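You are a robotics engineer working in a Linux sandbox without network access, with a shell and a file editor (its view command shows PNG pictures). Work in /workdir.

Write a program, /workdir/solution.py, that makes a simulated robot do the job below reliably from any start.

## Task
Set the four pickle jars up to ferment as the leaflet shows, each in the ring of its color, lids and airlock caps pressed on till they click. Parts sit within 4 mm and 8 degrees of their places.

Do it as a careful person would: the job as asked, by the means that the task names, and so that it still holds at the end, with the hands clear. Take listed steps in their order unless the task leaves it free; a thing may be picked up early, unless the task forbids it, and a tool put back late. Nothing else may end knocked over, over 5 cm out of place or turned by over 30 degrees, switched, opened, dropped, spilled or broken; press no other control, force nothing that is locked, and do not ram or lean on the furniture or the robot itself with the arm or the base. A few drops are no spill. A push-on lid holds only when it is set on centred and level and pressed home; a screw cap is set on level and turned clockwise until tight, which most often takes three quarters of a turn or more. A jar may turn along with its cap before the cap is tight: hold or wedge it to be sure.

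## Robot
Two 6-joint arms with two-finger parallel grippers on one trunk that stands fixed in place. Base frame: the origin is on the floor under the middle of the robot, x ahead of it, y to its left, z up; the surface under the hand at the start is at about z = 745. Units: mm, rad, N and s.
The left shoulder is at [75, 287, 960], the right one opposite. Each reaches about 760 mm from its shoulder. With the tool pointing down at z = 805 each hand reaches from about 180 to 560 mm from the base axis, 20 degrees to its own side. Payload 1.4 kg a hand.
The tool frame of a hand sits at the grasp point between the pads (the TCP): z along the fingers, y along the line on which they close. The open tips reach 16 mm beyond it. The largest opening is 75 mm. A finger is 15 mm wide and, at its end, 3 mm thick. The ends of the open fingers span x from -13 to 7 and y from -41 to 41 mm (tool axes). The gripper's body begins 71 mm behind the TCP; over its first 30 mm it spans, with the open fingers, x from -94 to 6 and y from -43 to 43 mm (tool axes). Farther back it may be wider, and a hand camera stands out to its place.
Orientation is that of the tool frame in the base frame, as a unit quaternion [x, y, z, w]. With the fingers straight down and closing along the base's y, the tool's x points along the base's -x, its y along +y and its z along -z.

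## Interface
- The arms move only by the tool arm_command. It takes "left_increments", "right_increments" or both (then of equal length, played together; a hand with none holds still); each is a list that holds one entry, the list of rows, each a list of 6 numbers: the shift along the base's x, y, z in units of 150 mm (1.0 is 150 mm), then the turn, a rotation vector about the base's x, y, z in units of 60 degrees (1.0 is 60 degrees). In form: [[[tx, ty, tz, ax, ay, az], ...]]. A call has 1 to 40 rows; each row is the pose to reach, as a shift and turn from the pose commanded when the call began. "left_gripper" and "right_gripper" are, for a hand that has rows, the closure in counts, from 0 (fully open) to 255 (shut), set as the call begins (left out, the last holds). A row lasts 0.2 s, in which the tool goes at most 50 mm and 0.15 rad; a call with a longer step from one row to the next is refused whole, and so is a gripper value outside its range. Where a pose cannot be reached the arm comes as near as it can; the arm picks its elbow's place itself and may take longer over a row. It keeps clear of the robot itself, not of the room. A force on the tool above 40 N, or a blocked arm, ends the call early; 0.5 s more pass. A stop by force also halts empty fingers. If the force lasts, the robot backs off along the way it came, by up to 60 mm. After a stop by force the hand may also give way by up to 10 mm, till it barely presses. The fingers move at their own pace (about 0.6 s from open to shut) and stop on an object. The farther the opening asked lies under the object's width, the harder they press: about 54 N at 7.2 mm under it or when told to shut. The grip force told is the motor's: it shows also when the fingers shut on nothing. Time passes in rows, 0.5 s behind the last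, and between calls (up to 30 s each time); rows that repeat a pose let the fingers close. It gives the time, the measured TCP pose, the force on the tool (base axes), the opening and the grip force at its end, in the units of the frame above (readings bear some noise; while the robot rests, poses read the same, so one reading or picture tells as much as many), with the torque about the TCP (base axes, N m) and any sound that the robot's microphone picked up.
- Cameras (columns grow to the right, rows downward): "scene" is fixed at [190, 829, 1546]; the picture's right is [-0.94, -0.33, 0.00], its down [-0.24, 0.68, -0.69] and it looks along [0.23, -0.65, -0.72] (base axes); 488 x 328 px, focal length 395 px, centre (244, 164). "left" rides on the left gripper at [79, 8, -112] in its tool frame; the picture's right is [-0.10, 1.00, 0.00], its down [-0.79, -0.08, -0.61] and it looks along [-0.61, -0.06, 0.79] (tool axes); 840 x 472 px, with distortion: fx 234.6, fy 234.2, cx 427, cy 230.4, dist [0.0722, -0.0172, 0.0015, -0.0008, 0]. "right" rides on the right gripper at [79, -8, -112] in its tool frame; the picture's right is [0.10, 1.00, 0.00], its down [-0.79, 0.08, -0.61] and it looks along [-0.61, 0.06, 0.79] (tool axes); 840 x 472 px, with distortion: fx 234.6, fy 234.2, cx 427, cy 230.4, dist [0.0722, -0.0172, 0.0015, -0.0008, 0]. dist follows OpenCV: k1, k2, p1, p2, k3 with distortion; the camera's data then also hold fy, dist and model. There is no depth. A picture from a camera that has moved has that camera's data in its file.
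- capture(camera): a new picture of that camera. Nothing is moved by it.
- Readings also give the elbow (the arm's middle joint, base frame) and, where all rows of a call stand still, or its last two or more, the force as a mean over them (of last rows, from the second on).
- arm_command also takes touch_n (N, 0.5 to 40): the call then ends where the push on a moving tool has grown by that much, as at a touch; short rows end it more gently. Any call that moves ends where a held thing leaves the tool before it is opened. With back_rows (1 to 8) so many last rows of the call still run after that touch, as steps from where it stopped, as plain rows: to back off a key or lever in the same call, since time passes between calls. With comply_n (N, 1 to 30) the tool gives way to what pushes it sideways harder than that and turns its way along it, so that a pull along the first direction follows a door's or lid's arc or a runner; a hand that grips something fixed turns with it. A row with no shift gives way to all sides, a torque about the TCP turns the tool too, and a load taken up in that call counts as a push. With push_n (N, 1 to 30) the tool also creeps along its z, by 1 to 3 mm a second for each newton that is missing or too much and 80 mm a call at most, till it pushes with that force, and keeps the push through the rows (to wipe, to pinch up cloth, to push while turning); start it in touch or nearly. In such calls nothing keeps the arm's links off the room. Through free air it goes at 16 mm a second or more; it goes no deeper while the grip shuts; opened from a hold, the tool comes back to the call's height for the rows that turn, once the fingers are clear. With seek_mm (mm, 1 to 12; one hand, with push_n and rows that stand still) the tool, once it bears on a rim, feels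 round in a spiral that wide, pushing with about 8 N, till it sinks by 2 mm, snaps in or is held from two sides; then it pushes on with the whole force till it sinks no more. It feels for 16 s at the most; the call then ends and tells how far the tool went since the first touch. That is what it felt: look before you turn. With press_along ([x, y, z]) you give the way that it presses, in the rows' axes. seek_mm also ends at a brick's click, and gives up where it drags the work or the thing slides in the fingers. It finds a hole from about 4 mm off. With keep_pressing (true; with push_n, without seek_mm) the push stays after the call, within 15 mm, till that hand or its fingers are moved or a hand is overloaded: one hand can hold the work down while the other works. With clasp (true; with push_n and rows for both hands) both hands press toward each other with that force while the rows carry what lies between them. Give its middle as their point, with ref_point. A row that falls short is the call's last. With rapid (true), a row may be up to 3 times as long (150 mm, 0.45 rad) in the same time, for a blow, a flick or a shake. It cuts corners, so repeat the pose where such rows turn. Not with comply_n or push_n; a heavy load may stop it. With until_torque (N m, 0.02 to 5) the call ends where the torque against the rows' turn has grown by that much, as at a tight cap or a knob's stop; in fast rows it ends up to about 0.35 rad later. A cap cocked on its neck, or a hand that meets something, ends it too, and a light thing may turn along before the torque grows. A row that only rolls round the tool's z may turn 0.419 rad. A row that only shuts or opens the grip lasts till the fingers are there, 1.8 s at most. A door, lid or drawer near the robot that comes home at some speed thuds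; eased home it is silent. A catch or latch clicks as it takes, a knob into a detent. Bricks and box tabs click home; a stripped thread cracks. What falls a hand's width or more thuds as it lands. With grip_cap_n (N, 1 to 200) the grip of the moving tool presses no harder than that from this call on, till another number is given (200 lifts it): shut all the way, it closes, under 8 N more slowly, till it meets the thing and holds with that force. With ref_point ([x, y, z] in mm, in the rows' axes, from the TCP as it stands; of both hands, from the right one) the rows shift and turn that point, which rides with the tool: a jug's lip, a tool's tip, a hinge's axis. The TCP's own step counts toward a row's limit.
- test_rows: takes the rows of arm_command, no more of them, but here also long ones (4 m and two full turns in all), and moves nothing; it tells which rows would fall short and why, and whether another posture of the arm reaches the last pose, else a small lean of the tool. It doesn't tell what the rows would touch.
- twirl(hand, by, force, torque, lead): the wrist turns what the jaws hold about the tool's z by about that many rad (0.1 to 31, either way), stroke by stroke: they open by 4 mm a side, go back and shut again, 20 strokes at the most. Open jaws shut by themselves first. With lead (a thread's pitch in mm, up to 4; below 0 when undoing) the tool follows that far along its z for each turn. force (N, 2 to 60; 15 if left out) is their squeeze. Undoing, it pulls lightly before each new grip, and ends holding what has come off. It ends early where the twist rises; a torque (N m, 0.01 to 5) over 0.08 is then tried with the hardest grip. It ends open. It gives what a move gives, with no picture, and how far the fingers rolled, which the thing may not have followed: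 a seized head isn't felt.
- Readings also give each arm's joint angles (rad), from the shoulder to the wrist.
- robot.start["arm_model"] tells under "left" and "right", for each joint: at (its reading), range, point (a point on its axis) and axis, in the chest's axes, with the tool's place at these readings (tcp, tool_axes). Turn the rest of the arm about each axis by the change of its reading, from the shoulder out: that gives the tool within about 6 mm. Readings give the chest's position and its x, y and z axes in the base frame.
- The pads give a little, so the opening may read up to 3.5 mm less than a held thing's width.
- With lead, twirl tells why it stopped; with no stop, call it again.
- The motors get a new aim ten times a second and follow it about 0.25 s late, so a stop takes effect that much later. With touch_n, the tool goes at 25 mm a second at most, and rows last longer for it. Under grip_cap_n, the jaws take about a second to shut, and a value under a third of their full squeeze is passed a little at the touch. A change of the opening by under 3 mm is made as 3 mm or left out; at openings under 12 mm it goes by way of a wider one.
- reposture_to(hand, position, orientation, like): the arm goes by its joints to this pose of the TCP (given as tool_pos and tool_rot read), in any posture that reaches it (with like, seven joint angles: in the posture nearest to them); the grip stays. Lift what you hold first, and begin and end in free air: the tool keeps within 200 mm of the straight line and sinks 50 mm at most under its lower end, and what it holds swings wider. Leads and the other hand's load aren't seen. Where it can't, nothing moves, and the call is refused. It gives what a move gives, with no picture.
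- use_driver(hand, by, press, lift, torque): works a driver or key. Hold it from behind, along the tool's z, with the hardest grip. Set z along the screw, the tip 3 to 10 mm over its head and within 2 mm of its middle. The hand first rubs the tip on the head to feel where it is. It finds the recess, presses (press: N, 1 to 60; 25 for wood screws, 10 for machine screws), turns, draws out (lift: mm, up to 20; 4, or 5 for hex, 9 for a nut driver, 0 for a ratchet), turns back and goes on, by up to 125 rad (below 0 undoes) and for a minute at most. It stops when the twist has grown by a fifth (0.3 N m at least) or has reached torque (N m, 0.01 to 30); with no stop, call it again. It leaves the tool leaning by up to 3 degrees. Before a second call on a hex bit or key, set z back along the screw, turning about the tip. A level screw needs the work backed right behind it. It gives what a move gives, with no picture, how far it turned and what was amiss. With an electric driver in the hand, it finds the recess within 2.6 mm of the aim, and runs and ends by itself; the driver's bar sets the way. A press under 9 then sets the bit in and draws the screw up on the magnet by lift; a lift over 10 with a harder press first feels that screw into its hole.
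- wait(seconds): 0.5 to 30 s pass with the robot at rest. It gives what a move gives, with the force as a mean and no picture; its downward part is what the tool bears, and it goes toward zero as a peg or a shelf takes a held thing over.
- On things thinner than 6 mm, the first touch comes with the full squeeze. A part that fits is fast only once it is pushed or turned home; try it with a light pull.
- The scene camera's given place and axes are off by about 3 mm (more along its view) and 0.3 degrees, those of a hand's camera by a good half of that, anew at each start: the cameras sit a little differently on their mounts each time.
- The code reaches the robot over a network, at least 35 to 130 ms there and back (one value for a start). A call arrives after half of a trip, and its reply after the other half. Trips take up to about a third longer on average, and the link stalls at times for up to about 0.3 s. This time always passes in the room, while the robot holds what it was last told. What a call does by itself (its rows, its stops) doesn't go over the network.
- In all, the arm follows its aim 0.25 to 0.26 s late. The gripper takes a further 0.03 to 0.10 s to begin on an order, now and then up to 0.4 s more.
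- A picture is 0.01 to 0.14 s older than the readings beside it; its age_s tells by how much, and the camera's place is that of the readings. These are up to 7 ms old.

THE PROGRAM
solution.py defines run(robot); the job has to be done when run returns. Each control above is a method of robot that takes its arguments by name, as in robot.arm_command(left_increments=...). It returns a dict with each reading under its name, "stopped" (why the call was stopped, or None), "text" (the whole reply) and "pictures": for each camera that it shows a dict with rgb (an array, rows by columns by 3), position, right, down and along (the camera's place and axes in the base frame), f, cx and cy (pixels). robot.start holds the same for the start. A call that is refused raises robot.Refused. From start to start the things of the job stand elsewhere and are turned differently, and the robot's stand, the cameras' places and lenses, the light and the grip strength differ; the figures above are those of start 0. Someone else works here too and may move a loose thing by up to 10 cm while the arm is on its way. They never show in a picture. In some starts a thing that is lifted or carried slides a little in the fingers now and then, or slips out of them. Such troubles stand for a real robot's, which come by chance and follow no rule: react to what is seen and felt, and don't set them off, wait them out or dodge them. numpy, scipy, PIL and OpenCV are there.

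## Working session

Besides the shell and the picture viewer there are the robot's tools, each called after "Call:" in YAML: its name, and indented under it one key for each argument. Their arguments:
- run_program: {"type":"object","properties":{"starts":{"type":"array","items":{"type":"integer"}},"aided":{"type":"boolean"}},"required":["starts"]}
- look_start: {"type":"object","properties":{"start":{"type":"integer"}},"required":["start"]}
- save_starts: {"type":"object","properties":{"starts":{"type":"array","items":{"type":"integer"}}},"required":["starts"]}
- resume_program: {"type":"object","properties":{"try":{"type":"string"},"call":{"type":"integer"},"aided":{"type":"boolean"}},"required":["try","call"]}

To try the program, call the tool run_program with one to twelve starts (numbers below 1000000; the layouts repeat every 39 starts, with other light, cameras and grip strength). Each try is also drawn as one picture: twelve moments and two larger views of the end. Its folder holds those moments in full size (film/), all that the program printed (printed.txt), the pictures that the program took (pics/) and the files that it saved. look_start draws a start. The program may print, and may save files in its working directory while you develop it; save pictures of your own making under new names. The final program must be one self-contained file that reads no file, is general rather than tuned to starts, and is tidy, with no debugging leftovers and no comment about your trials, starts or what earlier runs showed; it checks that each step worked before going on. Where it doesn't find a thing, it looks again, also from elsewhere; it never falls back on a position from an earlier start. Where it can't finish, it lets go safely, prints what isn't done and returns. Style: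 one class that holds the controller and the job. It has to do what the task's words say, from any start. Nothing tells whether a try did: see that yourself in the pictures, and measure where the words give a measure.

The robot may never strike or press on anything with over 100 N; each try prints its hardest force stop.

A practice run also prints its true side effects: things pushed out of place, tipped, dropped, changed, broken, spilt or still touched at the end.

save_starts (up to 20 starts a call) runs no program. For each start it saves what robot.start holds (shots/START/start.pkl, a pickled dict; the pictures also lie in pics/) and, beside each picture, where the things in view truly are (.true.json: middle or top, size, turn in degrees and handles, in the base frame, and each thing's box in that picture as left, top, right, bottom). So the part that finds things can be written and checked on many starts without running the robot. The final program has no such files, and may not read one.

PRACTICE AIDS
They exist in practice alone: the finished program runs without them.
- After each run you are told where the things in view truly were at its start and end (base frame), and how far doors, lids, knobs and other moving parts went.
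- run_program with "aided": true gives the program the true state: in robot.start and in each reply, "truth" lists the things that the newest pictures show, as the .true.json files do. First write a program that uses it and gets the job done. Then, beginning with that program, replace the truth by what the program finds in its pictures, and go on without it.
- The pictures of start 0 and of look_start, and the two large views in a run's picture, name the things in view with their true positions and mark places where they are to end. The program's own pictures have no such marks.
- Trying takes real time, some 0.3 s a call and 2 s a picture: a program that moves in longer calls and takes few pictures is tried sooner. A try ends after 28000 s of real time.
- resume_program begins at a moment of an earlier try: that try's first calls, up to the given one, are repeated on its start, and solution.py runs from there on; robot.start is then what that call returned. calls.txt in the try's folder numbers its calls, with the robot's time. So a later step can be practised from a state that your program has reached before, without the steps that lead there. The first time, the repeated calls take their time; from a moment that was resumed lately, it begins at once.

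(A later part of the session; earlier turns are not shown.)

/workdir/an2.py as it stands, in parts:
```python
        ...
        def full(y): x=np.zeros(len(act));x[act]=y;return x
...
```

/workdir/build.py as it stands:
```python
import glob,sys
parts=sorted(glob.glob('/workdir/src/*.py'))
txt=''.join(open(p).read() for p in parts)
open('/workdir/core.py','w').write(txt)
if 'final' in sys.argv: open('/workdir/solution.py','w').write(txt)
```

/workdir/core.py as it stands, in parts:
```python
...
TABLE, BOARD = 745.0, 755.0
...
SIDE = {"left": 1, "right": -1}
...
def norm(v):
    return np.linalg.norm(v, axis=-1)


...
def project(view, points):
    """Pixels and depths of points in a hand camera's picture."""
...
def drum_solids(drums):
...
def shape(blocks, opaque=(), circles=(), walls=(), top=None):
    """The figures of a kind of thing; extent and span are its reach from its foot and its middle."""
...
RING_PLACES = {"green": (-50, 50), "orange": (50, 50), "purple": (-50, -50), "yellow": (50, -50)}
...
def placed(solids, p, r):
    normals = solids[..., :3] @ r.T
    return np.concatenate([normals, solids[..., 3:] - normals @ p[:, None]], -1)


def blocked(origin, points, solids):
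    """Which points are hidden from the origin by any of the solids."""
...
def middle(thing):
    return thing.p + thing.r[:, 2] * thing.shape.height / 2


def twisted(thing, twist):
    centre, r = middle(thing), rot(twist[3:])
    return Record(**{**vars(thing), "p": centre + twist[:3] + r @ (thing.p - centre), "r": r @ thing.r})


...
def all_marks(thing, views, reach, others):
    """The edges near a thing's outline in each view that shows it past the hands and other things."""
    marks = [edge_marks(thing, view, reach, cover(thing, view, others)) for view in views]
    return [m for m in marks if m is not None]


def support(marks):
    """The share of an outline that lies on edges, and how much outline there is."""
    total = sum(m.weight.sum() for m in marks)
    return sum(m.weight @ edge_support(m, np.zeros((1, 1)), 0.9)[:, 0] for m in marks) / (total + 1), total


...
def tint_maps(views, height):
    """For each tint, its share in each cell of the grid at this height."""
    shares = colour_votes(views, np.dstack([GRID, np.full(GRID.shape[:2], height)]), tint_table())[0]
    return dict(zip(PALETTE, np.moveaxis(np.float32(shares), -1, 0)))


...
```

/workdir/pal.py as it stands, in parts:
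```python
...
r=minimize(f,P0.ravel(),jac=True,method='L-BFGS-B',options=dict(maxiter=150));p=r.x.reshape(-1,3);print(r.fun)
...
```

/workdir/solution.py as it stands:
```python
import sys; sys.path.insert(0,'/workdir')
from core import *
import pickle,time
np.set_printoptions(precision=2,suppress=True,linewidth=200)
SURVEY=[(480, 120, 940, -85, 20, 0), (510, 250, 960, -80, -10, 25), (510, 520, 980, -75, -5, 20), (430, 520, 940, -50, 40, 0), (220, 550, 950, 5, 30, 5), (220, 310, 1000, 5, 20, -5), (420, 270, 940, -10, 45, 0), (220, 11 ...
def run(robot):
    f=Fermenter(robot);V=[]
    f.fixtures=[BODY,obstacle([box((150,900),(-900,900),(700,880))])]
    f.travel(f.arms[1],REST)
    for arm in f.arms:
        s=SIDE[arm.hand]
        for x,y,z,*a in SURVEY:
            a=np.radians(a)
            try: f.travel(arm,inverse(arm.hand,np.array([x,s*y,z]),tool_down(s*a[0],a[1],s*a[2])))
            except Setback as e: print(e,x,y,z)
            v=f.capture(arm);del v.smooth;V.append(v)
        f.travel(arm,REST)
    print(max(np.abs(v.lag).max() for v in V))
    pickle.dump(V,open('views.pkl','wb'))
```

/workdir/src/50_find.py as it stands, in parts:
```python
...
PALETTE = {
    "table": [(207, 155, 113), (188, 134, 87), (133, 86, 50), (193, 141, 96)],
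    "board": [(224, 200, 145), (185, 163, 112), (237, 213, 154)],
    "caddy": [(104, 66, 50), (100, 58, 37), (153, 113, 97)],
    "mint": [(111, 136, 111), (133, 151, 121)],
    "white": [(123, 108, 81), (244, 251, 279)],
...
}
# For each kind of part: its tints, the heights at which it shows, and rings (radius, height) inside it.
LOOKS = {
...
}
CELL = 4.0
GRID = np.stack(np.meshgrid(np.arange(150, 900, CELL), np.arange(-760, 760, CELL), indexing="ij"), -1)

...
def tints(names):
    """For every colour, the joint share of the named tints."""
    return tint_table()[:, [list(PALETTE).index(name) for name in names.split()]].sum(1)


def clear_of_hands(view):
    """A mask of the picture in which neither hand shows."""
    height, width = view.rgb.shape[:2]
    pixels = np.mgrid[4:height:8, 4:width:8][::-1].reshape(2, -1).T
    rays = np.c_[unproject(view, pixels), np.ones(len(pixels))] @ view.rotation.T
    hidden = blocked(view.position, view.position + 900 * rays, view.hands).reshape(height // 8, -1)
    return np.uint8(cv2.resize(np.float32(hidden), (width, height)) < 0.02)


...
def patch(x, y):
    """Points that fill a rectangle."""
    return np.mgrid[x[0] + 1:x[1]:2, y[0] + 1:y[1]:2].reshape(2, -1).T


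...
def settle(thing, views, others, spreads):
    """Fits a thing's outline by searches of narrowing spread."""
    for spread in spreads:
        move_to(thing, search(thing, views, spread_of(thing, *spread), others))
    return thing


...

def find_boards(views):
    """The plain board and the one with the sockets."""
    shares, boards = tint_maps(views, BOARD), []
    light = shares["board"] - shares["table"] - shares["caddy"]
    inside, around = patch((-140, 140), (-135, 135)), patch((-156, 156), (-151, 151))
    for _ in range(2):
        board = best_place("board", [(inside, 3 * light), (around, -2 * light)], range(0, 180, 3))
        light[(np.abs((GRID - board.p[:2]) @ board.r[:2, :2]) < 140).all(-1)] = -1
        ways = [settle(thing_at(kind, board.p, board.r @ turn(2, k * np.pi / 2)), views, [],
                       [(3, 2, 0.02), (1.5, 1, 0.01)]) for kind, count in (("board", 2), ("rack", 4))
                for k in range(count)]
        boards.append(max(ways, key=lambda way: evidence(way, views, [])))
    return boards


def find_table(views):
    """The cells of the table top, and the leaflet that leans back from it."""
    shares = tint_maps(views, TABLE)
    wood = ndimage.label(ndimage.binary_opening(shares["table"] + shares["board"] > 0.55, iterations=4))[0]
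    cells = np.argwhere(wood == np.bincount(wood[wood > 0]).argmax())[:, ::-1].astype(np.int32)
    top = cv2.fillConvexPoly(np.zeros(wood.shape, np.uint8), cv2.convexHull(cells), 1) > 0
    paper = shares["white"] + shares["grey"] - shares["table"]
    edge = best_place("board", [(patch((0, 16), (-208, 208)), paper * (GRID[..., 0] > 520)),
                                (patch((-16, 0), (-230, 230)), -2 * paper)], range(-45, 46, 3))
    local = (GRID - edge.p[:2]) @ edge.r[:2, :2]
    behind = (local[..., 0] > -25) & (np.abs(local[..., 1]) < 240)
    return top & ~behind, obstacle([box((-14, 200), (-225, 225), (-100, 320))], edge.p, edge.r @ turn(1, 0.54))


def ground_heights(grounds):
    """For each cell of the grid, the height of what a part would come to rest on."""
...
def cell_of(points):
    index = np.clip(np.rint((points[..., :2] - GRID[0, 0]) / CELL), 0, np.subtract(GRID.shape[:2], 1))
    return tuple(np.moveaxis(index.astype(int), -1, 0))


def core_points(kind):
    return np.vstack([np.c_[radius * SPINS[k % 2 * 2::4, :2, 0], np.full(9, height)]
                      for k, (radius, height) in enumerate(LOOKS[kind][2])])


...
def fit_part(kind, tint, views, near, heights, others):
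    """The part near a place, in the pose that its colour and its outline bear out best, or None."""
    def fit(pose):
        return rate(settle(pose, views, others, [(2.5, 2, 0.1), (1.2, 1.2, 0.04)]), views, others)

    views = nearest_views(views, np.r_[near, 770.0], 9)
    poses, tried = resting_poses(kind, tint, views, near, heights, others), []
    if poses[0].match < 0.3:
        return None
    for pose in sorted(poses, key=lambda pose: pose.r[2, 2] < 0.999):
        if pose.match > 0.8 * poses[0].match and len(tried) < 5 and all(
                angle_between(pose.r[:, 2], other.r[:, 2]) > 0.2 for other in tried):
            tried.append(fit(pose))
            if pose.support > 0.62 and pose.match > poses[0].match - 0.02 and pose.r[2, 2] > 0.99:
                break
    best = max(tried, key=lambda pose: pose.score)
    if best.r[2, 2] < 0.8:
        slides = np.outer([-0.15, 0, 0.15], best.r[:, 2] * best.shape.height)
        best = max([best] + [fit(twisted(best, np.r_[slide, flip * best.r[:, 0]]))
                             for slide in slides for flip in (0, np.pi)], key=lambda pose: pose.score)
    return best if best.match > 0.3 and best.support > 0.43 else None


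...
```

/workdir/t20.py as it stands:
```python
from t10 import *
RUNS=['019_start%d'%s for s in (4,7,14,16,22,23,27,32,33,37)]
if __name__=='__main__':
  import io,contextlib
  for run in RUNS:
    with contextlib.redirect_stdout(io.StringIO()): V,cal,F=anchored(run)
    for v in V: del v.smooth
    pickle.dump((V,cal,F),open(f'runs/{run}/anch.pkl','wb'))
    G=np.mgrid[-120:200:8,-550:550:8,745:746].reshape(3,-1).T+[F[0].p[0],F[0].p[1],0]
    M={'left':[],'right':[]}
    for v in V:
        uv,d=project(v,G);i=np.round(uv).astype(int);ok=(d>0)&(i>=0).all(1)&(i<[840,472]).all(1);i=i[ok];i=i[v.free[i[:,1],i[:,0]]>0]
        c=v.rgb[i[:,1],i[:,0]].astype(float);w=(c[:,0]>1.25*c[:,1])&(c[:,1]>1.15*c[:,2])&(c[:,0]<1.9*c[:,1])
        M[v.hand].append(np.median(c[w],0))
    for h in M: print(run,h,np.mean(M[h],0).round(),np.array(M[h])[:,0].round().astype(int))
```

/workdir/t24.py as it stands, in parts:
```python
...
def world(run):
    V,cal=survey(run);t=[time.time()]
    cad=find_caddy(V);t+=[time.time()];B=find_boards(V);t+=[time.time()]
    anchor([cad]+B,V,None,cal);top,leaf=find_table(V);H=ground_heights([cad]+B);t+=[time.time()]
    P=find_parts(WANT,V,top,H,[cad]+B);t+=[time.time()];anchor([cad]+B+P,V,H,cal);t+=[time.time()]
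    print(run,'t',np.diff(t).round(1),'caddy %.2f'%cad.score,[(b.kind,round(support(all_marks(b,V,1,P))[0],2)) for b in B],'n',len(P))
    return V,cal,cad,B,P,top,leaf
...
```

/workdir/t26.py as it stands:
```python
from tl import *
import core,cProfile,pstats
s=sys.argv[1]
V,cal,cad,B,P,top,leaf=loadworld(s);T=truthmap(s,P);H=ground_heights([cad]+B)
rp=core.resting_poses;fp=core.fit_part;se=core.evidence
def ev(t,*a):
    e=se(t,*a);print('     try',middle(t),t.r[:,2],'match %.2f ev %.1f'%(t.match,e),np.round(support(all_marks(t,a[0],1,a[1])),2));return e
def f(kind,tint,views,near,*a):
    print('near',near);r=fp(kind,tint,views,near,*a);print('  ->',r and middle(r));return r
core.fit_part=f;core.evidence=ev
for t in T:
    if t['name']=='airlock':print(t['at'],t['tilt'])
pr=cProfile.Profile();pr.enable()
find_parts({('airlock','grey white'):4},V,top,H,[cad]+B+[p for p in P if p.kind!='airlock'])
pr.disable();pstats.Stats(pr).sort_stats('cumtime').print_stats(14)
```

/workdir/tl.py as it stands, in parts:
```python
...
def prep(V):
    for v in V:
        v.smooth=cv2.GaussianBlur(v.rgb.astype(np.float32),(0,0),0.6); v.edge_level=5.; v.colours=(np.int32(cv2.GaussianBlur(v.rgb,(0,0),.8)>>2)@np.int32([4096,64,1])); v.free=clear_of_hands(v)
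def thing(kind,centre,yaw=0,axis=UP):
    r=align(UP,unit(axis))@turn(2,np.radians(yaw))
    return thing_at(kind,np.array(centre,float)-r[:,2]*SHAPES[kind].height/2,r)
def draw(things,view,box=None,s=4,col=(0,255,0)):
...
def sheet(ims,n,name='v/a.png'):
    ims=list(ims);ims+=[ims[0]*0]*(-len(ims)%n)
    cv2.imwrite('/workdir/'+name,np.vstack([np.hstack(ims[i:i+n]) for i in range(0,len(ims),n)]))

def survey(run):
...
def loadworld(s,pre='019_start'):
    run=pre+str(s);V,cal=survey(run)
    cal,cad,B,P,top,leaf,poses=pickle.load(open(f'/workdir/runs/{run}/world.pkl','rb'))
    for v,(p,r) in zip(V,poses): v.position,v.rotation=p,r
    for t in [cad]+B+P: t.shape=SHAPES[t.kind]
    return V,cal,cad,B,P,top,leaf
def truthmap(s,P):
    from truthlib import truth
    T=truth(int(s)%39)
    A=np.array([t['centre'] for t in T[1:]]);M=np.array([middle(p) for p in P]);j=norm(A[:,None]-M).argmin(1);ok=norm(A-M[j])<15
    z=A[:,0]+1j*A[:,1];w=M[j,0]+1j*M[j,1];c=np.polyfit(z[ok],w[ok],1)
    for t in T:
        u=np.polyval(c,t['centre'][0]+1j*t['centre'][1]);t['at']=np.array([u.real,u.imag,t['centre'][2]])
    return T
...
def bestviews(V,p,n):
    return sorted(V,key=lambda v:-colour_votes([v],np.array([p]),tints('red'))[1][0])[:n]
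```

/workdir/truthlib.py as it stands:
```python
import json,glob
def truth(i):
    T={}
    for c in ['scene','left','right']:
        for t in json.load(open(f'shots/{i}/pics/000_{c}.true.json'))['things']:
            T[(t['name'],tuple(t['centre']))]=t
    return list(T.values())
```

View /workdir/v/a.png

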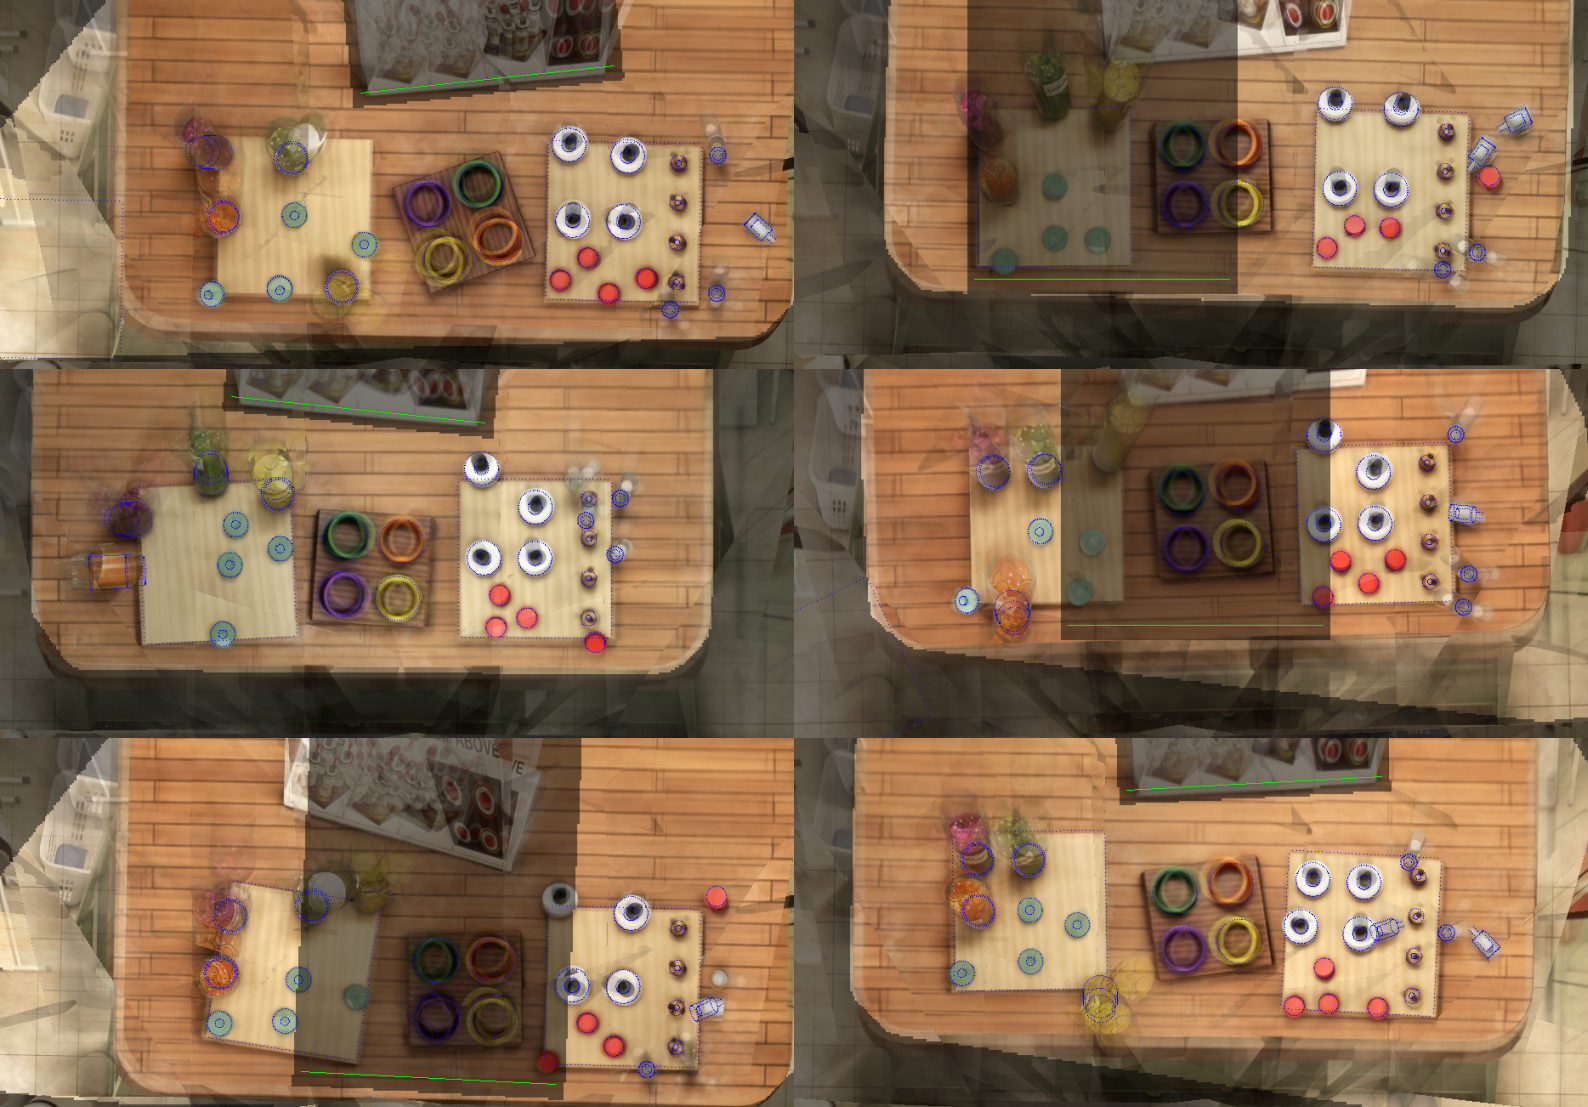

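```bash
cd /workdir && python3 - <<'E'
p='src/50_find.py';s=open(p).read()
s=s.replace('''def find_boards(views):''','''def find_boards(views, top):''')
s=s.replace('''    light = shares["board"] - shares["table"] - shares["caddy"]
''','''    light = np.where(top, shares["board"] - shares["table"] - shares["caddy"], -0.5)
''')
s=s.replace('''shares["table"] + shares["board"] > 0.55, iterations=4''','''shares["table"] > 0.55, iterations=3''')
s=s.replace('''    paper = shares["white"] + shares["grey"] - shares["table"]
''','''    paper = (shares["white"] + shares["grey"] - shares["table"]) * top * (GRID[..., 0] > 500)
''').replace('''paper * (GRID[..., 0] > 520)),
                                (patch''','''paper), (patch''').replace('''-2 * paper)], range(-45''','''-2 * paper)],
                      range(-45''')
s=s.replace('''        slides = np.outer([-0.15, 0, 0.15], best.r[:, 2] * best.shape.height)
        best = max([best] + [fit(twisted(best, np.r_[slide, flip * best.r[:, 0]]))
                             for slide in slides for flip in (0, np.pi)], key=lambda pose: pose.score)
''','''        step, swap = 0.15 * best.shape.height, 2 * core_points(kind)[:, 2].mean() - best.shape.height
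        best = max([best] + [fit(twisted(best, np.r_[(slide + flip * swap) * best.r[:, 2], flip * np.pi * best.r[:, 0]]))
                             for slide in (-step, 0, step) for flip in (0, 1)], key=lambda pose: pose.score)
''')
open(p,'w').write(s)
p='t24.py';s=open(p).read()
s=s.replace("B=find_boards(V);","top,leaf=find_table(V);B=find_boards(V,top);").replace("cal);top,leaf=find_table(V);H","cal);H")
s=s.replace("round(support(all_marks(b,V,1,P))[0],2)","int(100*support(all_marks(b,V,1,P))[0])")
open(p,'w').write(s)
E
python3 build.py; export OMP_NUM_THREADS=1; (python3 t24.py 4 22 37 > o1.txt 2>&1 & python3 t24.py 23 33 > o2.txt 2>&1; wait); cat o1.txt o2.txt; python3 t26.py 23 | cut -c1-120 | head -40; python3 t26.py 37 | cut -c1-120 | head -48
```

```text
019_start4 t [2.5 5.1 0.9 9.1 3.1] caddy 3.71 [('rack', 81), ('board', 87)] n 20
   air:0.6,0,91/90
   l83/82 l84/81 l80/78 l75/79 c95/85 c96/83 c94/82 c97/81 w75/66 w71/67 w71/66 w61/63 j57/61 j57/63 j46/54 j78/64 a83/58 a74/58 a79/54 a74/55
019_start22 t [1.8 4.3 0.7 9.4 3. ] caddy 2.94 [('rack', 81), ('board', 85)] n 20
   air:0.7,-0,89/90 air:0.1,-1,89/90
   l80/81 l82/79 l68/81 l65/79 c96/86 c95/83 c96/83 c94/82 w80/75 w76/72 w71/73 w71/69 j68/54 j49/61 j50/56 j69/63 a76/61 a82/58 a81/58 a76/60
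019_start37 t [ 1.8  4.4  0.8 10.6  2.8] caddy 3.71 [('board', 89), ('rack', 82)] n 20
   air:3.7,-1,69/90
   l75/82 l77/80 l76/79 l65/81 c97/85 c97/84 c98/77 c93/76 w77/75 w74/73 w69/73 w68/73 j48/59 j61/66 j51/57 j72/60 a68/64 a78/58 a74/59 a70/47
019_start23 t [ 2.3  4.8  0.8 15.3  3. ] caddy 3.21 [('board', 86), ('rack', 77)] n 19
   jar:0.5,-1,16/20 jar:107.5,25,19/90
   l81/77 l82/76 l76/71 l66/66 c91/81 c93/80 c92/78 c96/67 w85/71 w86/70 w85/70 w84/68 j82/51 j64/53 j57/60 a80/57 a79/55 a71/54 a75/52
019_start33 t [ 1.6  4.2  0.8 20.3  2.5] caddy 3.44 [('rack', 78), ('board', 72)] n 16
   jar:117.3,0,0/0 wei:92.9,1,0/0 air:0.3,-1,71/73 jar:206.0,0,0/0 wei:87.1,35,16/24
   l70/75 l71/74 l63/74 l48/70 c95/81 c93/82 c92/81 c88/77 w66/63 w65/62 j40/57 j48/58 a74/52 a62/56 a64/53 a67/50
[ 638.69 -310.91  785.  ] 0
[ 582.5  -333.65  785.  ] 0
[ 522.15 -385.42  775.  ] 0
[ 621.24 -394.93  775.  ] 0
near [ 622. -396.]
  -> [ 621.15 -394.62  775.02]
near [738.   8.]
  -> None
near [ 526. -388.]
  -> [ 522.26 -385.27  774.74]
near [738.  28.]
  -> None
near [ 586. -332.]
  -> [ 581.98 -333.37  785.5 ]
near [746.  80.]
  -> None
near [ 638. -312.]
  -> [ 638.5  -310.75  785.03]
near [494. 564.]
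  -> None
         1752921 function calls (1752715 primitive calls) in 5.172 seconds

   Ordered by: cumulative time
   List reduced from 283 to 14 due to restriction <14>

   ncalls  tottime  percall  cumtime  percall filename:lineno(function)
        1    0.004    0.004    5.172    5.172 /workdir/core.py:915(find_parts)
        8    0.000    0.000    4.282    0.535 /workdir/t26.py:8(f)
        8    0.001    0.000    4.280    0.535 /workdir/core.py:892(fit_part)
       49    0.000    0.000    4.020    0.082 /workdir/core.py:894(fit)
       49    0.003    0.000    3.105    0.063 /workdir/core.py:784(settle)
       98    0.031    0.000    3.088    0.032 /workdir/core.py:636(search)
      147    0.006    0.000    2.615    0.018 /workdir/core.py:618(all_marks)
     1323    0.481    0.000    2.108    0.002 /workdir/core.py:536(edge_marks)
       98    0.341    0.003    1.251    0.013 /workdir/core.py:582(search_twist)
       49    0.002    0.000    0.915    0.019 /workdir/core.py:880(rate)
      101    0.001    0.000    0.863    0.009 {built-in method builtins.sum}
        9    0.000    0.000    0.849    0.094 /workdir/core.py:920(<genexpr>)
        3    0.000    0.000    0.849    0.283 /workdir/core.py:917(<lambda>)
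        3    0.001    0.000    0.849    0.283 /workdir/core.py:759(tint_maps)
[ 374.99 -546.23  760.  ] 90
[ 427.6  -569.46  775.  ] 0
[ 265.08 -441.51  775.  ] 0
[ 278.46 -514.99  785.  ] 0
near [ 374. -552.]
  -> [ 374.78 -550.89  758.86]
near [ 266. -440.]
  -> [ 265.21 -441.34  774.88]
near [ 278. -516.]
  -> [ 278.28 -514.76  784.95]
near [ 426. -568.]
  -> [ 427.   -569.05  775.5 ]
near [ 374.78 -550.89]
  -> [ 375.71 -550.96  758.29]
         909167 function calls (909030 primitive calls) in 2.612 seconds

   Ordered by: cumulative time
   List reduced from 284 to 14 due to restriction <14>

   ncalls  tottime  percall  cumtime  percall filename:lineno(function)
        1    0.002    0.002    2.612    2.612 /workdir/core.py:915(find_parts)
        5    0.000    0.000    1.743    0.349 /workdir/t26.py:8(f)
        5    0.000    0.000    1.741    0.348 /workdir/core.py:892(fit_part)
       27    0.000    0.000    1.580    0.059 /workdir/core.py:894(fit)
       81    0.003    0.000    1.167    0.014 /workdir/core.py:618(all_marks)
       27    0.001    0.000    1.167    0.043 /workdir/core.py:784(settle)
       54    0.004    0.000    1.160    0.021 /workdir/core.py:636(search)
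      729    0.167    0.000    0.884    0.001 /workdir/core.py:536(edge_marks)
       57    0.001    0.000    0.843    0.015 {built-in method builtins.sum}
        9    0.000    0.000    0.838    0.093 /workdir/core.py:920(<genexpr>)
        3    0.000    0.000    0.838    0.279 /workdir/core.py:917(<lambda>)
        3    0.001    0.000    0.838    0.279 /workdir/core.py:759(tint_maps)
      155    0.294    0.002    0.730    0.005 /workdir/core.py:740(colour_votes)
       27    0.001    0.000    0.413    0.015 /workdir/core.py:880(rate)
```

```bash
cd /workdir && cat > t28.py <<'E'
from tl import *
ims=[]
for s in sys.argv[1:]:
    V,cal,cad,B,P,top,leaf=loadworld(s)
    m=tint_maps(V,TABLE)
    a=np.dstack([m['board'],m['orange'],m['table']])[::-1,::-1]
    ims+=[cv2.resize(np.uint8(a*255),(760,375)),cv2.resize(cv2.imread(f'v/m{s}.png'),(760,375),interpolation=cv2.INTER_AREA)]
sheet(ims,2)
E
python3 t28.py 23 33 37
```

```text
(no output)
```

View /workdir/v/a.png

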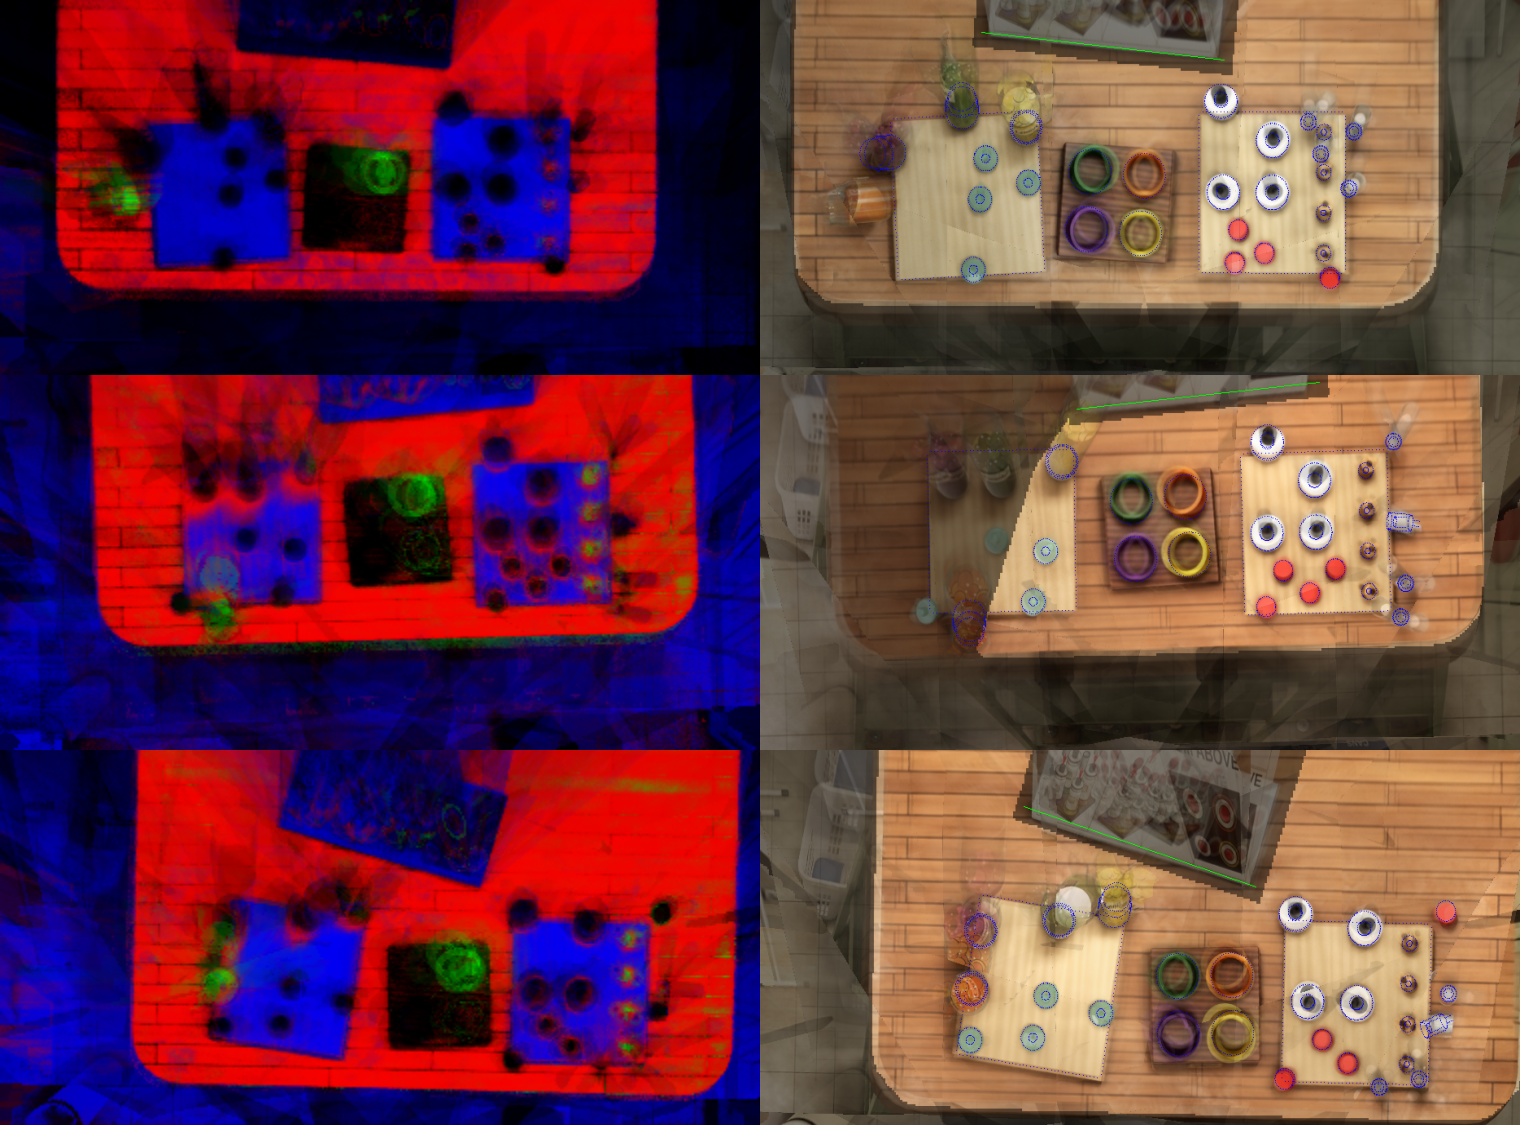

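```bash
cd /workdir && cat pal.py t23.py | cut -c1-260
```

```text
from tl import *
from scipy.optimize import minimize
from scipy.cluster.vq import kmeans2
E=pickle.load(open(sys.argv[1],'rb'));g=np.random.default_rng(0)
N={'table':4,'board':3,'caddy':3,'mint':2,'white':2,'black':2,'grey':3,'red':4,'cucumber':4,'carrot':4,'cabbage':5,'lemon':4};PR={'table':4,'board':3}
M=np.array([[1,-1,0],[0,1,-1],[1/3]*3]).T*np.array([12,10,4])
def feat(x): return np.log(x+12.)@M
X=[];Y=[];W=[];P=[];C=[]
for i,k in enumerate(N):
    x=E[k][g.integers(len(E[k]),size=5000)];x=np.clip(x*np.exp(g.normal(0,.012,(len(x),3))+g.normal(0,.06,(len(x),1))),0,255);x=feat(x);X.append(x);Y+=[i]*len(x);W+=[PR.get(k,1)]*len(x)
    P.append(kmeans2(x,N[k],seed=1,minit='points')[0]);C+=[i]*N[k]
X=np.vstack(X);Y=np.array(Y);W=np.array(W)/np.sum(W);P0=np.vstack(P);C=np.array(C);own=C[None]==Y[:,None]
def f(p):
    p=p.reshape(-1,3);d=X@p.T-.5*(p**2).sum(1);e=np.exp(2*(d-d.max(1,keepdims=True)));e/=e.sum(1,keepdims=True);q=(e*own).sum(1)
    L=-W@np.log(q+.02);G=-2*(W/(q+.02))[:,None]*e*(own-q[:,None])
    return L+1e-3*((p-P0)**2).sum(),(G.T@X-G.sum(0)[:,None]*p+2e-3*(p-P0)).ravel()
r=minimize(f,P0.ravel(),jac=True,method='L-BFGS-B',options=dict(maxiter=150));p=r.x.reshape(-1,3);print(r.fun)
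rgb=np.clip(np.exp(p@np.linalg.inv(M))-12,0,299).round().astype(int);p=feat(rgb)
e=np.exp(-((X[:,None]-p)**2).sum(2))+1e-300;e/=e.sum(1,keepdims=True);Q=e@(C[:,None]==np.arange(len(N)))
for i,k in enumerate(N): print('%9s'%k,(Q[Y==i].mean(0)*100).round().astype(int))
print('PALETTE = {');[print(f'    "{k}": {[tuple(x) for x in rgb[C==i].tolist()]},') for i,k in enumerate(N)];print('}')
from t20 import *
D=pickle.load(open('cols.pkl','rb'));del D['ground'];g=np.random.default_rng(0);T=[];B=[]
for run in RUNS:
    V,cal,F=pickle.load(open(f'runs/{run}/anch.pkl','rb'))
    x=np.arange(200,850,3.);y=np.arange(-700,700,3.);P=np.stack(np.broadcast_arrays(x[:,None],y[None],750.),-1)
    A=[]
    for v in V:
        uv,d=project(v,P);uv=uv.astype(np.float32);ok=(d>0)&(cv2.remap(v.free,uv,None,0)>0)&(norm(P-v.position)<480)
        A.append(np.where(ok[...,None],cv2.remap(cv2.GaussianBlur(v.rgb,(0,0),.8),uv,None,1).astype(np.float32),np.nan))
    A=np.array(A);l=np.log(np.nan_to_num(np.nanmedian(A,0))+12);a,b,c=l[...,0]-l[...,1],l[...,1]-l[...,2],l.mean(-1)
    bd=ndimage.binary_erosion((a>.05)&(a<.2)&(b>.2)&(b<.45)&(c>4.9)&(np.abs(P[...,1])<450)&(P[...,0]>F[0].p[0]-150)&(P[...,0]<F[0].p[0]+150),iterations=4)
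    tb=ndimage.binary_erosion(ndimage.binary_opening(ndimage.binary_closing((a>.23)&(a<.5)&(b>.25)&(b<.6)&(c>4.4)),iterations=3),iterations=3)
    for t in F:
        far=norm(P[...,:2]-t.p[:2])>{'jar':75,'caddy':150,'airlock':45}.get(t.kind,35);bd&=far;tb&=far
    for m,L in((bd,B),(tb,T)):
        s=A[:,m].reshape(-1,3);s=s[np.isfinite(s[:,0])];L.append(s[g.permutation(len(s))[:6000]])
D['board']=np.vstack(B);D['table']=np.vstack(T)
E={'table':D['table'],'board':D['board'],'caddy':D['caddy'],'mint':D['weight'],'white':D['white'],'black':D['black'],'grey':D['airlock'],'red':D['cap']}
for k in RING_PLACES:
    r=D['ring '+k];r=r[g.permutation(len(r))[:len(D[k])//2]];E[k]=np.vstack([D[k],r])
pickle.dump(E,open('cols2.pkl','wb'))
```

```bash
cd /workdir && python3 - <<'E'
p='src/50_find.py';s=open(p).read()
s=s.replace('''def clear_of_hands(view):''','''def colour_codes(view, balance):
    """The place of each pixel's colour in the tint table."""
    rgb = cv2.transform(cv2.GaussianBlur(view.rgb, (0, 0), 0.8), np.diag(balance))
    return np.int32(rgb >> 2) @ np.int32([4096, 64, 1])


def white_balance(views):
    """The gains that give the table its own colour in these views of one camera."""
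    balance, points = np.ones(3), np.c_[patch((300, 750), (-550, 550))[::23], np.full(5381, TABLE)]
    colours = np.vstack([sample(view, points) for view in views])
    for _ in range(3):
        codes = np.int32(np.minimum(colours * balance, 255) / 4) @ [4096, 64, 1]
        wood = colours[tints("table")[codes] > 0.5] + 1
        balance = WOOD / np.median(wood / wood[:, 1:2], 0)
    return balance


def sample(view, points):
    """The colours at those points that a view shows."""
    pixels, depth = project(view, points)
    u, v = np.int32(pixels[(depth > 40) & ((pixels > 0) & (pixels < view.rgb.shape[1::-1])).all(1)]).T
    return np.float32(view.rgb[v, u][view.free[v, u] > 0])


def clear_of_hands(view):''')
s=s.replace("balance, points = np.ones(3), np.c_[patch((300, 750), (-550, 550))[::23], np.full(5381, TABLE)]","balance, points = np.ones(3), np.insert(patch((300, 750), (-550, 550))[::23], 2, TABLE, 1)")
s=s.replace("CELL = 4.0\n","WOOD = np.array([1.42, 1.0, 0.64])\nCELL = 4.0\n")
s=s.replace("np.argwhere(wood == np.bincount(wood[wood > 0]).argmax())","np.argwhere((wood > 0) & (np.bincount(wood.ravel()) > 1500)[wood])")
open(p,'w').write(s)
p='tl.py';s=open(p).read()
s=s.replace("v.colours=(np.int32(cv2.GaussianBlur(v.rgb,(0,0),.8)>>2)@np.int32([4096,64,1])); v.free=clear_of_hands(v)","""v.free=clear_of_hands(v)
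    for h in SIDE:
        U=[v for v in V if v.hand==h];b=white_balance(U)
        for v in U: v.colours=colour_codes(v,b);v.balance=b""")
open(p,'w').write(s)
E
python3 build.py; cat > t29.py <<'E'
from tl import *
for s in (4,7,14,16,22,23,27,32,33,37):
    V,cal=survey(f'019_start{s}');print(s,V[0].balance,V[-1].balance)
E
python3 t29.py; (python3 t24.py 4 22 37 7 14 > o1.txt 2>&1 & python3 t24.py 23 33 16 27 32 > o2.txt 2>&1; wait); cat o1.txt o2.txt
```

```text
4 [0.95 1.   1.03] [0.99 1.   0.97]
7 [1. 1. 1.] [1.02 1.   0.98]
14 [1.01 1.   0.97] [1.02 1.   0.97]
16 [1.02 1.   0.98] [1.   1.   0.98]
22 [1.03 1.   0.97] [1.06 1.   0.95]
23 [1.06 1.   0.96] [1.07 1.   0.94]
27 [1.06 1.   0.95] [1.06 1.   0.93]
32 [1.04 1.   0.98] [1.07 1.   0.96]
33 [0.93 1.   1.02] [0.95 1.   0.99]
37 [0.98 1.   1.  ] [0.98 1.   1.  ]
019_start4 t [ 1.9  7.   1.7 20.8  6.7] caddy 3.73 [('board', 87), ('rack', 81)] n 20
   air:0.5,0,91/90
   l80/82 l82/81 l78/78 l73/79 c94/85 c96/83 c96/82 c94/82 w85/66 w81/67 w75/66 w68/63 j62/61 j47/63 j46/54 j81/64 a84/58 a76/57 a75/55 a76/53
019_start22 t [ 2.5  8.4  3.  27.4  7.5] caddy 3.02 [('rack', 81), ('board', 85)] n 20
   air:0.7,-1,89/90 air:0.1,-1,89/90
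   l57/81 l57/80 l48/82 l42/78 c95/86 c97/83 c95/83 c96/83 w69/75 w63/72 w57/73 w57/70 j65/54 j56/61 j46/56 j67/63 a75/58 a72/58 a62/62 a55/59
019_start37 t [ 2.4  6.8  2.9 19.6  4.6] caddy 3.71 [('board', 89), ('rack', 82)] n 20
   air:0.1,-0,92/90
   l78/82 l80/80 l78/79 l66/81 c97/86 c97/84 c98/77 c93/76 w80/75 w77/73 w72/72 w71/72 j52/60 j57/66 j50/57 j75/61 a73/64 a76/59 a80/58 a74/56
019_start7 t [ 2.4 10.   1.4 38.9  4.8] caddy 3.58 [('rack', 77), ('board', 84)] n 20
   air:0.2,0,62/63 air:0.7,-0,89/90
   l61/75 l62/73 l55/74 l57/71 c92/82 c96/79 c94/79 c93/78 w63/70 w53/70 w60/64 w49/65 j46/57 j60/58 j49/45 j71/57 a38/60 a44/54 a46/52 a55/48
019_start14 t [ 1.8  8.7  4.7 35.7  8.4] caddy 3.74 [('rack', 80), ('board', 86)] n 20
   air:0.7,-2,88/90 air:0.2,-0,91/90
   l76/78 l76/77 l67/75 l52/73 c95/84 c95/81 c98/77 c91/74 w78/69 w70/67 w74/65 w57/62 j70/49 j52/58 j53/46 j56/64 a76/56 a61/58 a71/52 a57/56
019_start23 t [ 2.3  6.9  1.6 33.1  6.7] caddy 3.29 [('board', 86), ('rack', 77)] n 19
   jar:0.5,-1,16/20 jar:107.5,25,19/90
   l65/76 l61/77 l57/71 l47/67 c93/81 c93/80 c94/78 c97/67 w73/71 w74/70 w70/71 w70/68 j79/51 j62/53 j62/61 a75/55 a66/57 a63/52 a57/54
019_start33 t [ 2.2  9.   1.5 29.4  4.7] caddy 3.43 [('rack', 77), ('board', 84)] n 20
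   air:0.3,-1,71/73
   l73/75 l74/74 l67/75 l55/69 c95/81 c92/82 c92/81 c86/77 w84/63 w84/63 w77/63 w79/61 j48/56 j33/57 j49/58 j57/59 a76/56 a80/53 a76/53 a78/50
019_start16 t [ 2.3  8.3  5.8 39.   9.2] caddy 3.64 [('rack', 82), ('board', 87)] n 20
   air:0.4,-1,89/90 air:0.2,-1,89/90
   l75/80 l76/78 l76/78 l71/76 c97/84 c94/82 c93/81 c90/80 w75/71 w70/70 w62/68 w66/66 j53/63 j42/67 j41/64 j68/66 a70/58 a76/54 a51/64 a65/57
019_start27 t [ 3.   8.9  1.6 23.   7.3] caddy 3.60 [('rack', 78), ('board', 84)] n 20
   wei:0.8,3,19/25 air:1.0,-0,95/90
   l54/75 l54/74 l40/74 l45/68 c95/80 c93/78 c94/77 c97/72 w61/69 w68/61 w48/70 w66/47 j56/56 j66/58 j57/49 j73/63 a61/57 a53/53 a68/48 a50/51
019_start32 t [ 2.2  9.   3.5 25.1  3. ] caddy 3.23 [('rack', 82), ('board', 86)] n 20
   air:0.4,-0,89/90 jar:1.1,-0,64/65
   l76/81 l74/81 l72/81 l68/80 c98/81 c98/81 c94/80 c93/76 w76/73 w80/67 w70/72 w66/70 j55/57 j59/60 j50/55 j71/59 a68/61 a65/62 a63/61 a71/57
```

```bash
cd /workdir && sed -i 's/WOOD = np.array(\[1.42, 1.0, 0.64\])/WOOD = np.array([1.39, 1.0, 0.655])/' src/50_find.py && python3 build.py && cat > t30.py <<'E'
from tl import *
g=np.random.default_rng(0);E={k:[] for k in PALETTE}
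def ring(r,h,n=24): a=g.random(n)*6.283;return np.c_[r*np.cos(a),r*np.sin(a),np.full(n,h)]
for s in (4,7,14,16,22,23,27,32,33,37):
    V,cal,cad,B,P,top,leaf=loadworld(s)
    if s==23:
        T=truthmap(s,P);t=[t for t in T if t['tilt']==90][0];j=thing('jar',t['at'],axis=[0.05,1,0]);j.tint='orange'
        P.append(settle(j,bestviews(V,j.p,8),[],[(3,2,.1),(1.5,1,.05)]));print(middle(j),j.r[:,2],t['at'])
    ALL=[cad]+B+P;fat={id(t):placed(drum_solids(t.shape.blocks[t.shape.blocks[:,4]>0]+[0,0,0,0,2,0,0,2]),t.p,t.r) for t in ALL}
    H=ground_heights([cad]+B)
    for v in V:
        im=cv2.transform(cv2.GaussianBlur(v.rgb,(0,0),.8),np.diag(v.balance));u=Record(**{**vars(v),'rgb':im})
        def take(k,pts,me=None,own=False):
            pts=pts[norm(pts-v.position)<450]
            if not len(pts): return
            sol=np.concatenate([fat[id(t)] for t in ALL if t is not me]+([placed(me.shape.solids+[0,0,0,.3],me.p,me.r)] if own else []))
            pts=pts[~blocked(v.position,pts,sol)];pts=pts[g.random(len(pts))<(250/norm(pts-v.position))**2]
            if len(pts): E[k].append(sample(u,pts))
        G=GRID.reshape(-1,2)[g.integers(GRID[...,0].size,size=5000)];c=cell_of(G)
        m=ndimage.binary_erosion(top&(H==TABLE),iterations=4)[c];take('table',np.insert(G[m],2,745,1))
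        m=ndimage.binary_erosion(H==H[cell_of(B[0].p)],iterations=2)[c];take('board',np.insert(G[m],2,755,1))
        take('caddy',np.c_[g.uniform(-96,96,(200,2)),np.full(200,15.5)]@cad.r.T+cad.p)
        for k,at in RING_PLACES.items(): take(k,(np.vstack([ring(35.5,35),ring(38.8,25)])+[*at,0])@cad.r.T+cad.p,cad,True)
        for t in P:
            W=lambda p:p@t.r.T+t.p
            if t.kind=='lid': take('white',W(np.vstack([ring(22,13),ring(30,7)])),t,True);take('black',W(np.vstack([ring(10,26),ring(12.5,19)])),t,True)
            elif t.kind=='airlock': take('grey',W(np.vstack([ring(11,h,10) for h in (23,30,38)])),t)
            else: take(t.tint,W(core_points(t.kind)),t)
E={k:np.vstack(x) for k,x in E.items()};print({k:len(x) for k,x in E.items()});pickle.dump(E,open('cols3.pkl','wb'))
E
python3 t30.py && sed -i "s/'cucumber':4,'carrot':4,'cabbage':5,'lemon':4/'green':4,'orange':4,'purple':5,'yellow':4/; s/'white':2/'white':3/; s/'mint':2/'mint':3/; s/'table':4,'board':3,'caddy'/'table':4,'board':4,'caddy'/" pal.py && python3 pal.py cols3.pkl
```

```text
[489.12 525.07 773.61] [-0.07  1.   -0.01] [488.71 525.07 775.  ]
{'table': 15559, 'board': 4390, 'caddy': 1695, 'mint': 3460, 'white': 3312, 'black': 3542, 'grey': 2635, 'red': 2798, 'green': 1806, 'orange': 2317, 'purple': 2159, 'yellow': 2225}
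0.4171974180103854
    table [86  5  4  0  1  0  1  0  0  4  0  0]
    board [ 5 88  0  0  3  0  2  0  1  0  0  1]
    caddy [17  1 62  0  2  1  3  0  0  4  7  1]
     mint [ 0  1  0 88  2  0  2  0  7  0  0  0]
    white [ 2  9  1  0 64  1 22  0  0  0  0  0]
    black [ 0  2  1  0  3 82 11  0  0  0  1  0]
     grey [ 3  6  3  2 26  6 54  0  0  0  0  0]
      red [ 1  0  2  0  0  1  0 95  0  0  0  0]
    green [ 0  8  0  7  6  1  4  0 72  0  0  3]
   orange [21  4  5  0  1  1  1  1  0 61  0  5]
   purple [ 1  2 10  0  3  1  2  0  0  0 80  0]
   yellow [ 1  8  0  0  1  0  1  0  2  3  0 84]
PALETTE = {
    "table": [(215, 158, 118), (111, 71, 40), (207, 148, 99), (145, 100, 64)],
    "board": [(83, 67, 42), (263, 241, 178), (249, 226, 163), (191, 171, 117)],
    "caddy": [(136, 102, 90), (102, 59, 37), (103, 68, 53)],
    "mint": [(100, 129, 108), (121, 128, 97), (147, 177, 158)],
    "white": [(269, 266, 265), (104, 90, 65), (204, 178, 169)],
    "black": [(108, 104, 101), (65, 56, 47)],
    "grey": [(107, 94, 73), (176, 169, 166), (134, 124, 111)],
    "red": [(237, 144, 121), (204, 58, 42), (185, 76, 57), (157, 28, 17)],
    "green": [(119, 160, 95), (149, 157, 107), (18, 29, 6), (87, 79, 45)],
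    "orange": [(145, 84, 45), (262, 205, 117), (123, 42, 8), (264, 172, 72)],
    "purple": [(89, 61, 54), (97, 49, 59), (47, 12, 37), (174, 127, 152), (155, 92, 167)],
    "yellow": [(106, 73, 9), (267, 254, 109), (124, 96, 45), (209, 197, 117)],
}
```

```bash
cd /workdir && python3 pal.py cols3.pkl | sed -n '/PALETTE/,$p' > /tmp/pal.txt && python3 - <<'E'
p='src/50_find.py';s=open(p).read()
a=s.index('PALETTE = {');b=s.index('# For each kind of part')
s=s[:a]+open('/tmp/pal.txt').read()+s[b:]
open(p,'w').write(s)
E
python3 build.py; export OMP_NUM_THREADS=1; (python3 t24.py 4 22 37 7 14 > o1.txt 2>&1 & python3 t24.py 23 33 16 27 32 > o2.txt 2>&1; wait); cat o1.txt o2.txt
```

```text
019_start4 t [ 2.   4.5  0.8 15.3  3.3] caddy 3.71 [('board', 87), ('rack', 81)] n 19
   air:159.6,-7,0/0 air:0.4,0,91/90
   l79/81 l76/82 l73/78 l71/79 c94/85 c96/84 c98/82 c94/82 w89/67 w89/65 w83/66 w78/63 j56/61 j48/62 j47/54 j78/64 a75/58 a72/57 a79/54
019_start22 t [ 2.3  5.2  0.9 14.6  3.4] caddy 2.99 [('rack', 81), ('board', 85)] n 20
   air:0.7,-1,89/90 air:0.1,-1,89/90
   l74/81 l75/80 l65/82 l63/79 c95/86 c97/83 c95/84 c96/83 w84/75 w78/72 w74/73 w73/69 j58/54 j56/61 j39/56 j75/63 a82/58 a81/58 a67/62 a67/59
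019_start37 t [ 2.2  4.9  0.9 13.9  3.6] caddy 3.68 [('board', 89), ('rack', 82)] n 20
   air:0.1,-0,92/90
   l74/82 l76/80 l76/79 l69/81 c97/85 c97/83 c98/72 c85/77 w89/75 w87/73 w83/72 w80/73 j46/60 j55/66 j48/57 j76/61 a77/63 a75/59 a82/56 a75/57
019_start7 t [ 2.2  5.5  1.1 19.7  3.4] caddy 3.57 [('rack', 77), ('board', 84)] n 18
   air:0.3,0,62/63 air:65.1,-15,89/0 air:86.8,-17,1/0 air:0.7,-0,89/90
   l69/75 l71/73 l64/74 l66/71 c92/82 c96/79 c89/79 c88/78 w76/69 w65/69 w73/63 w65/66 j41/57 j59/57 j45/55 j79/57 a79/54 a88/48
019_start14 t [ 2.1  5.6  0.9 21.5  2.9] caddy 3.73 [('rack', 80), ('board', 86)] n 18
   air:0.7,-2,88/90 air:0.1,-0,91/90 air:78.4,-17,23/0 air:95.3,-15,91/0
   l79/78 l78/76 l73/75 l63/73 c96/84 c95/81 c98/77 c91/74 w88/69 w83/67 w83/65 w72/62 j64/49 j50/60 j56/50 j51/64 a88/56 a89/52
019_start23 t [ 2.   4.7  0.9 17.7  3.5] caddy 3.25 [('board', 86), ('rack', 77)] n 18
   jar:0.4,-2,16/20 air:74.0,-17,1/0 jar:0.3,-2,91/90 air:72.6,-10,0/0
   l74/77 l76/75 l70/70 l63/67 c94/81 c95/78 c87/81 c97/70 w84/71 w84/70 w84/69 w83/68 j73/51 j38/58 j64/53 j64/62 a75/55 a64/53
019_start33 t [ 2.   5.2  0.9 23.8  3.2] caddy 3.40 [('rack', 77), ('board', 78)] n 19
   air:0.3,-1,71/73 jar:86.9,-34,23/17
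   l76/75 l75/74 l71/75 l60/69 c95/81 c92/82 c91/82 c87/77 w92/63 w86/62 w90/61 w81/63 j38/55 j38/58 j54/58 a80/56 a86/53 a76/53 a79/50
019_start16 t [ 2.   5.5  1.  21.5  4.1] caddy 3.64 [('rack', 82), ('board', 87)] n 20
   air:0.4,-1,89/90 air:0.2,-1,89/90
   l80/79 l79/78 l77/79 l71/75 c98/84 c94/82 c92/81 c85/80 w83/71 w78/70 w71/68 w72/66 j51/63 j43/67 j34/64 j64/66 a88/58 a66/64 a89/54 a71/57
019_start27 t [ 2.1  5.3  0.9 15.8  3.2] caddy 3.55 [('rack', 78), ('board', 84)] n 18
   air:76.5,-18,1/0 air:71.8,-24,0/0 air:0.9,-1,90/90
   l72/74 l72/74 l62/74 l64/69 c96/80 c94/78 c94/77 c97/72 w76/69 w66/69 w80/61 w80/61 j49/56 j62/58 j55/50 j77/64 a69/56 a85/49
019_start32 t [ 2.1  4.7  0.8 14.6  3. ] caddy 3.16 [('rack', 82), ('board', 86)] n 20
   air:0.4,-0,89/90 jar:1.1,-0,64/65
   l80/82 l78/80 l76/81 l75/80 c98/81 c98/81 c94/80 c93/76 w88/73 w83/72 w89/67 w77/70 j49/57 j58/61 j45/57 j73/59 a77/61 a73/61 a83/57 a71/61
```

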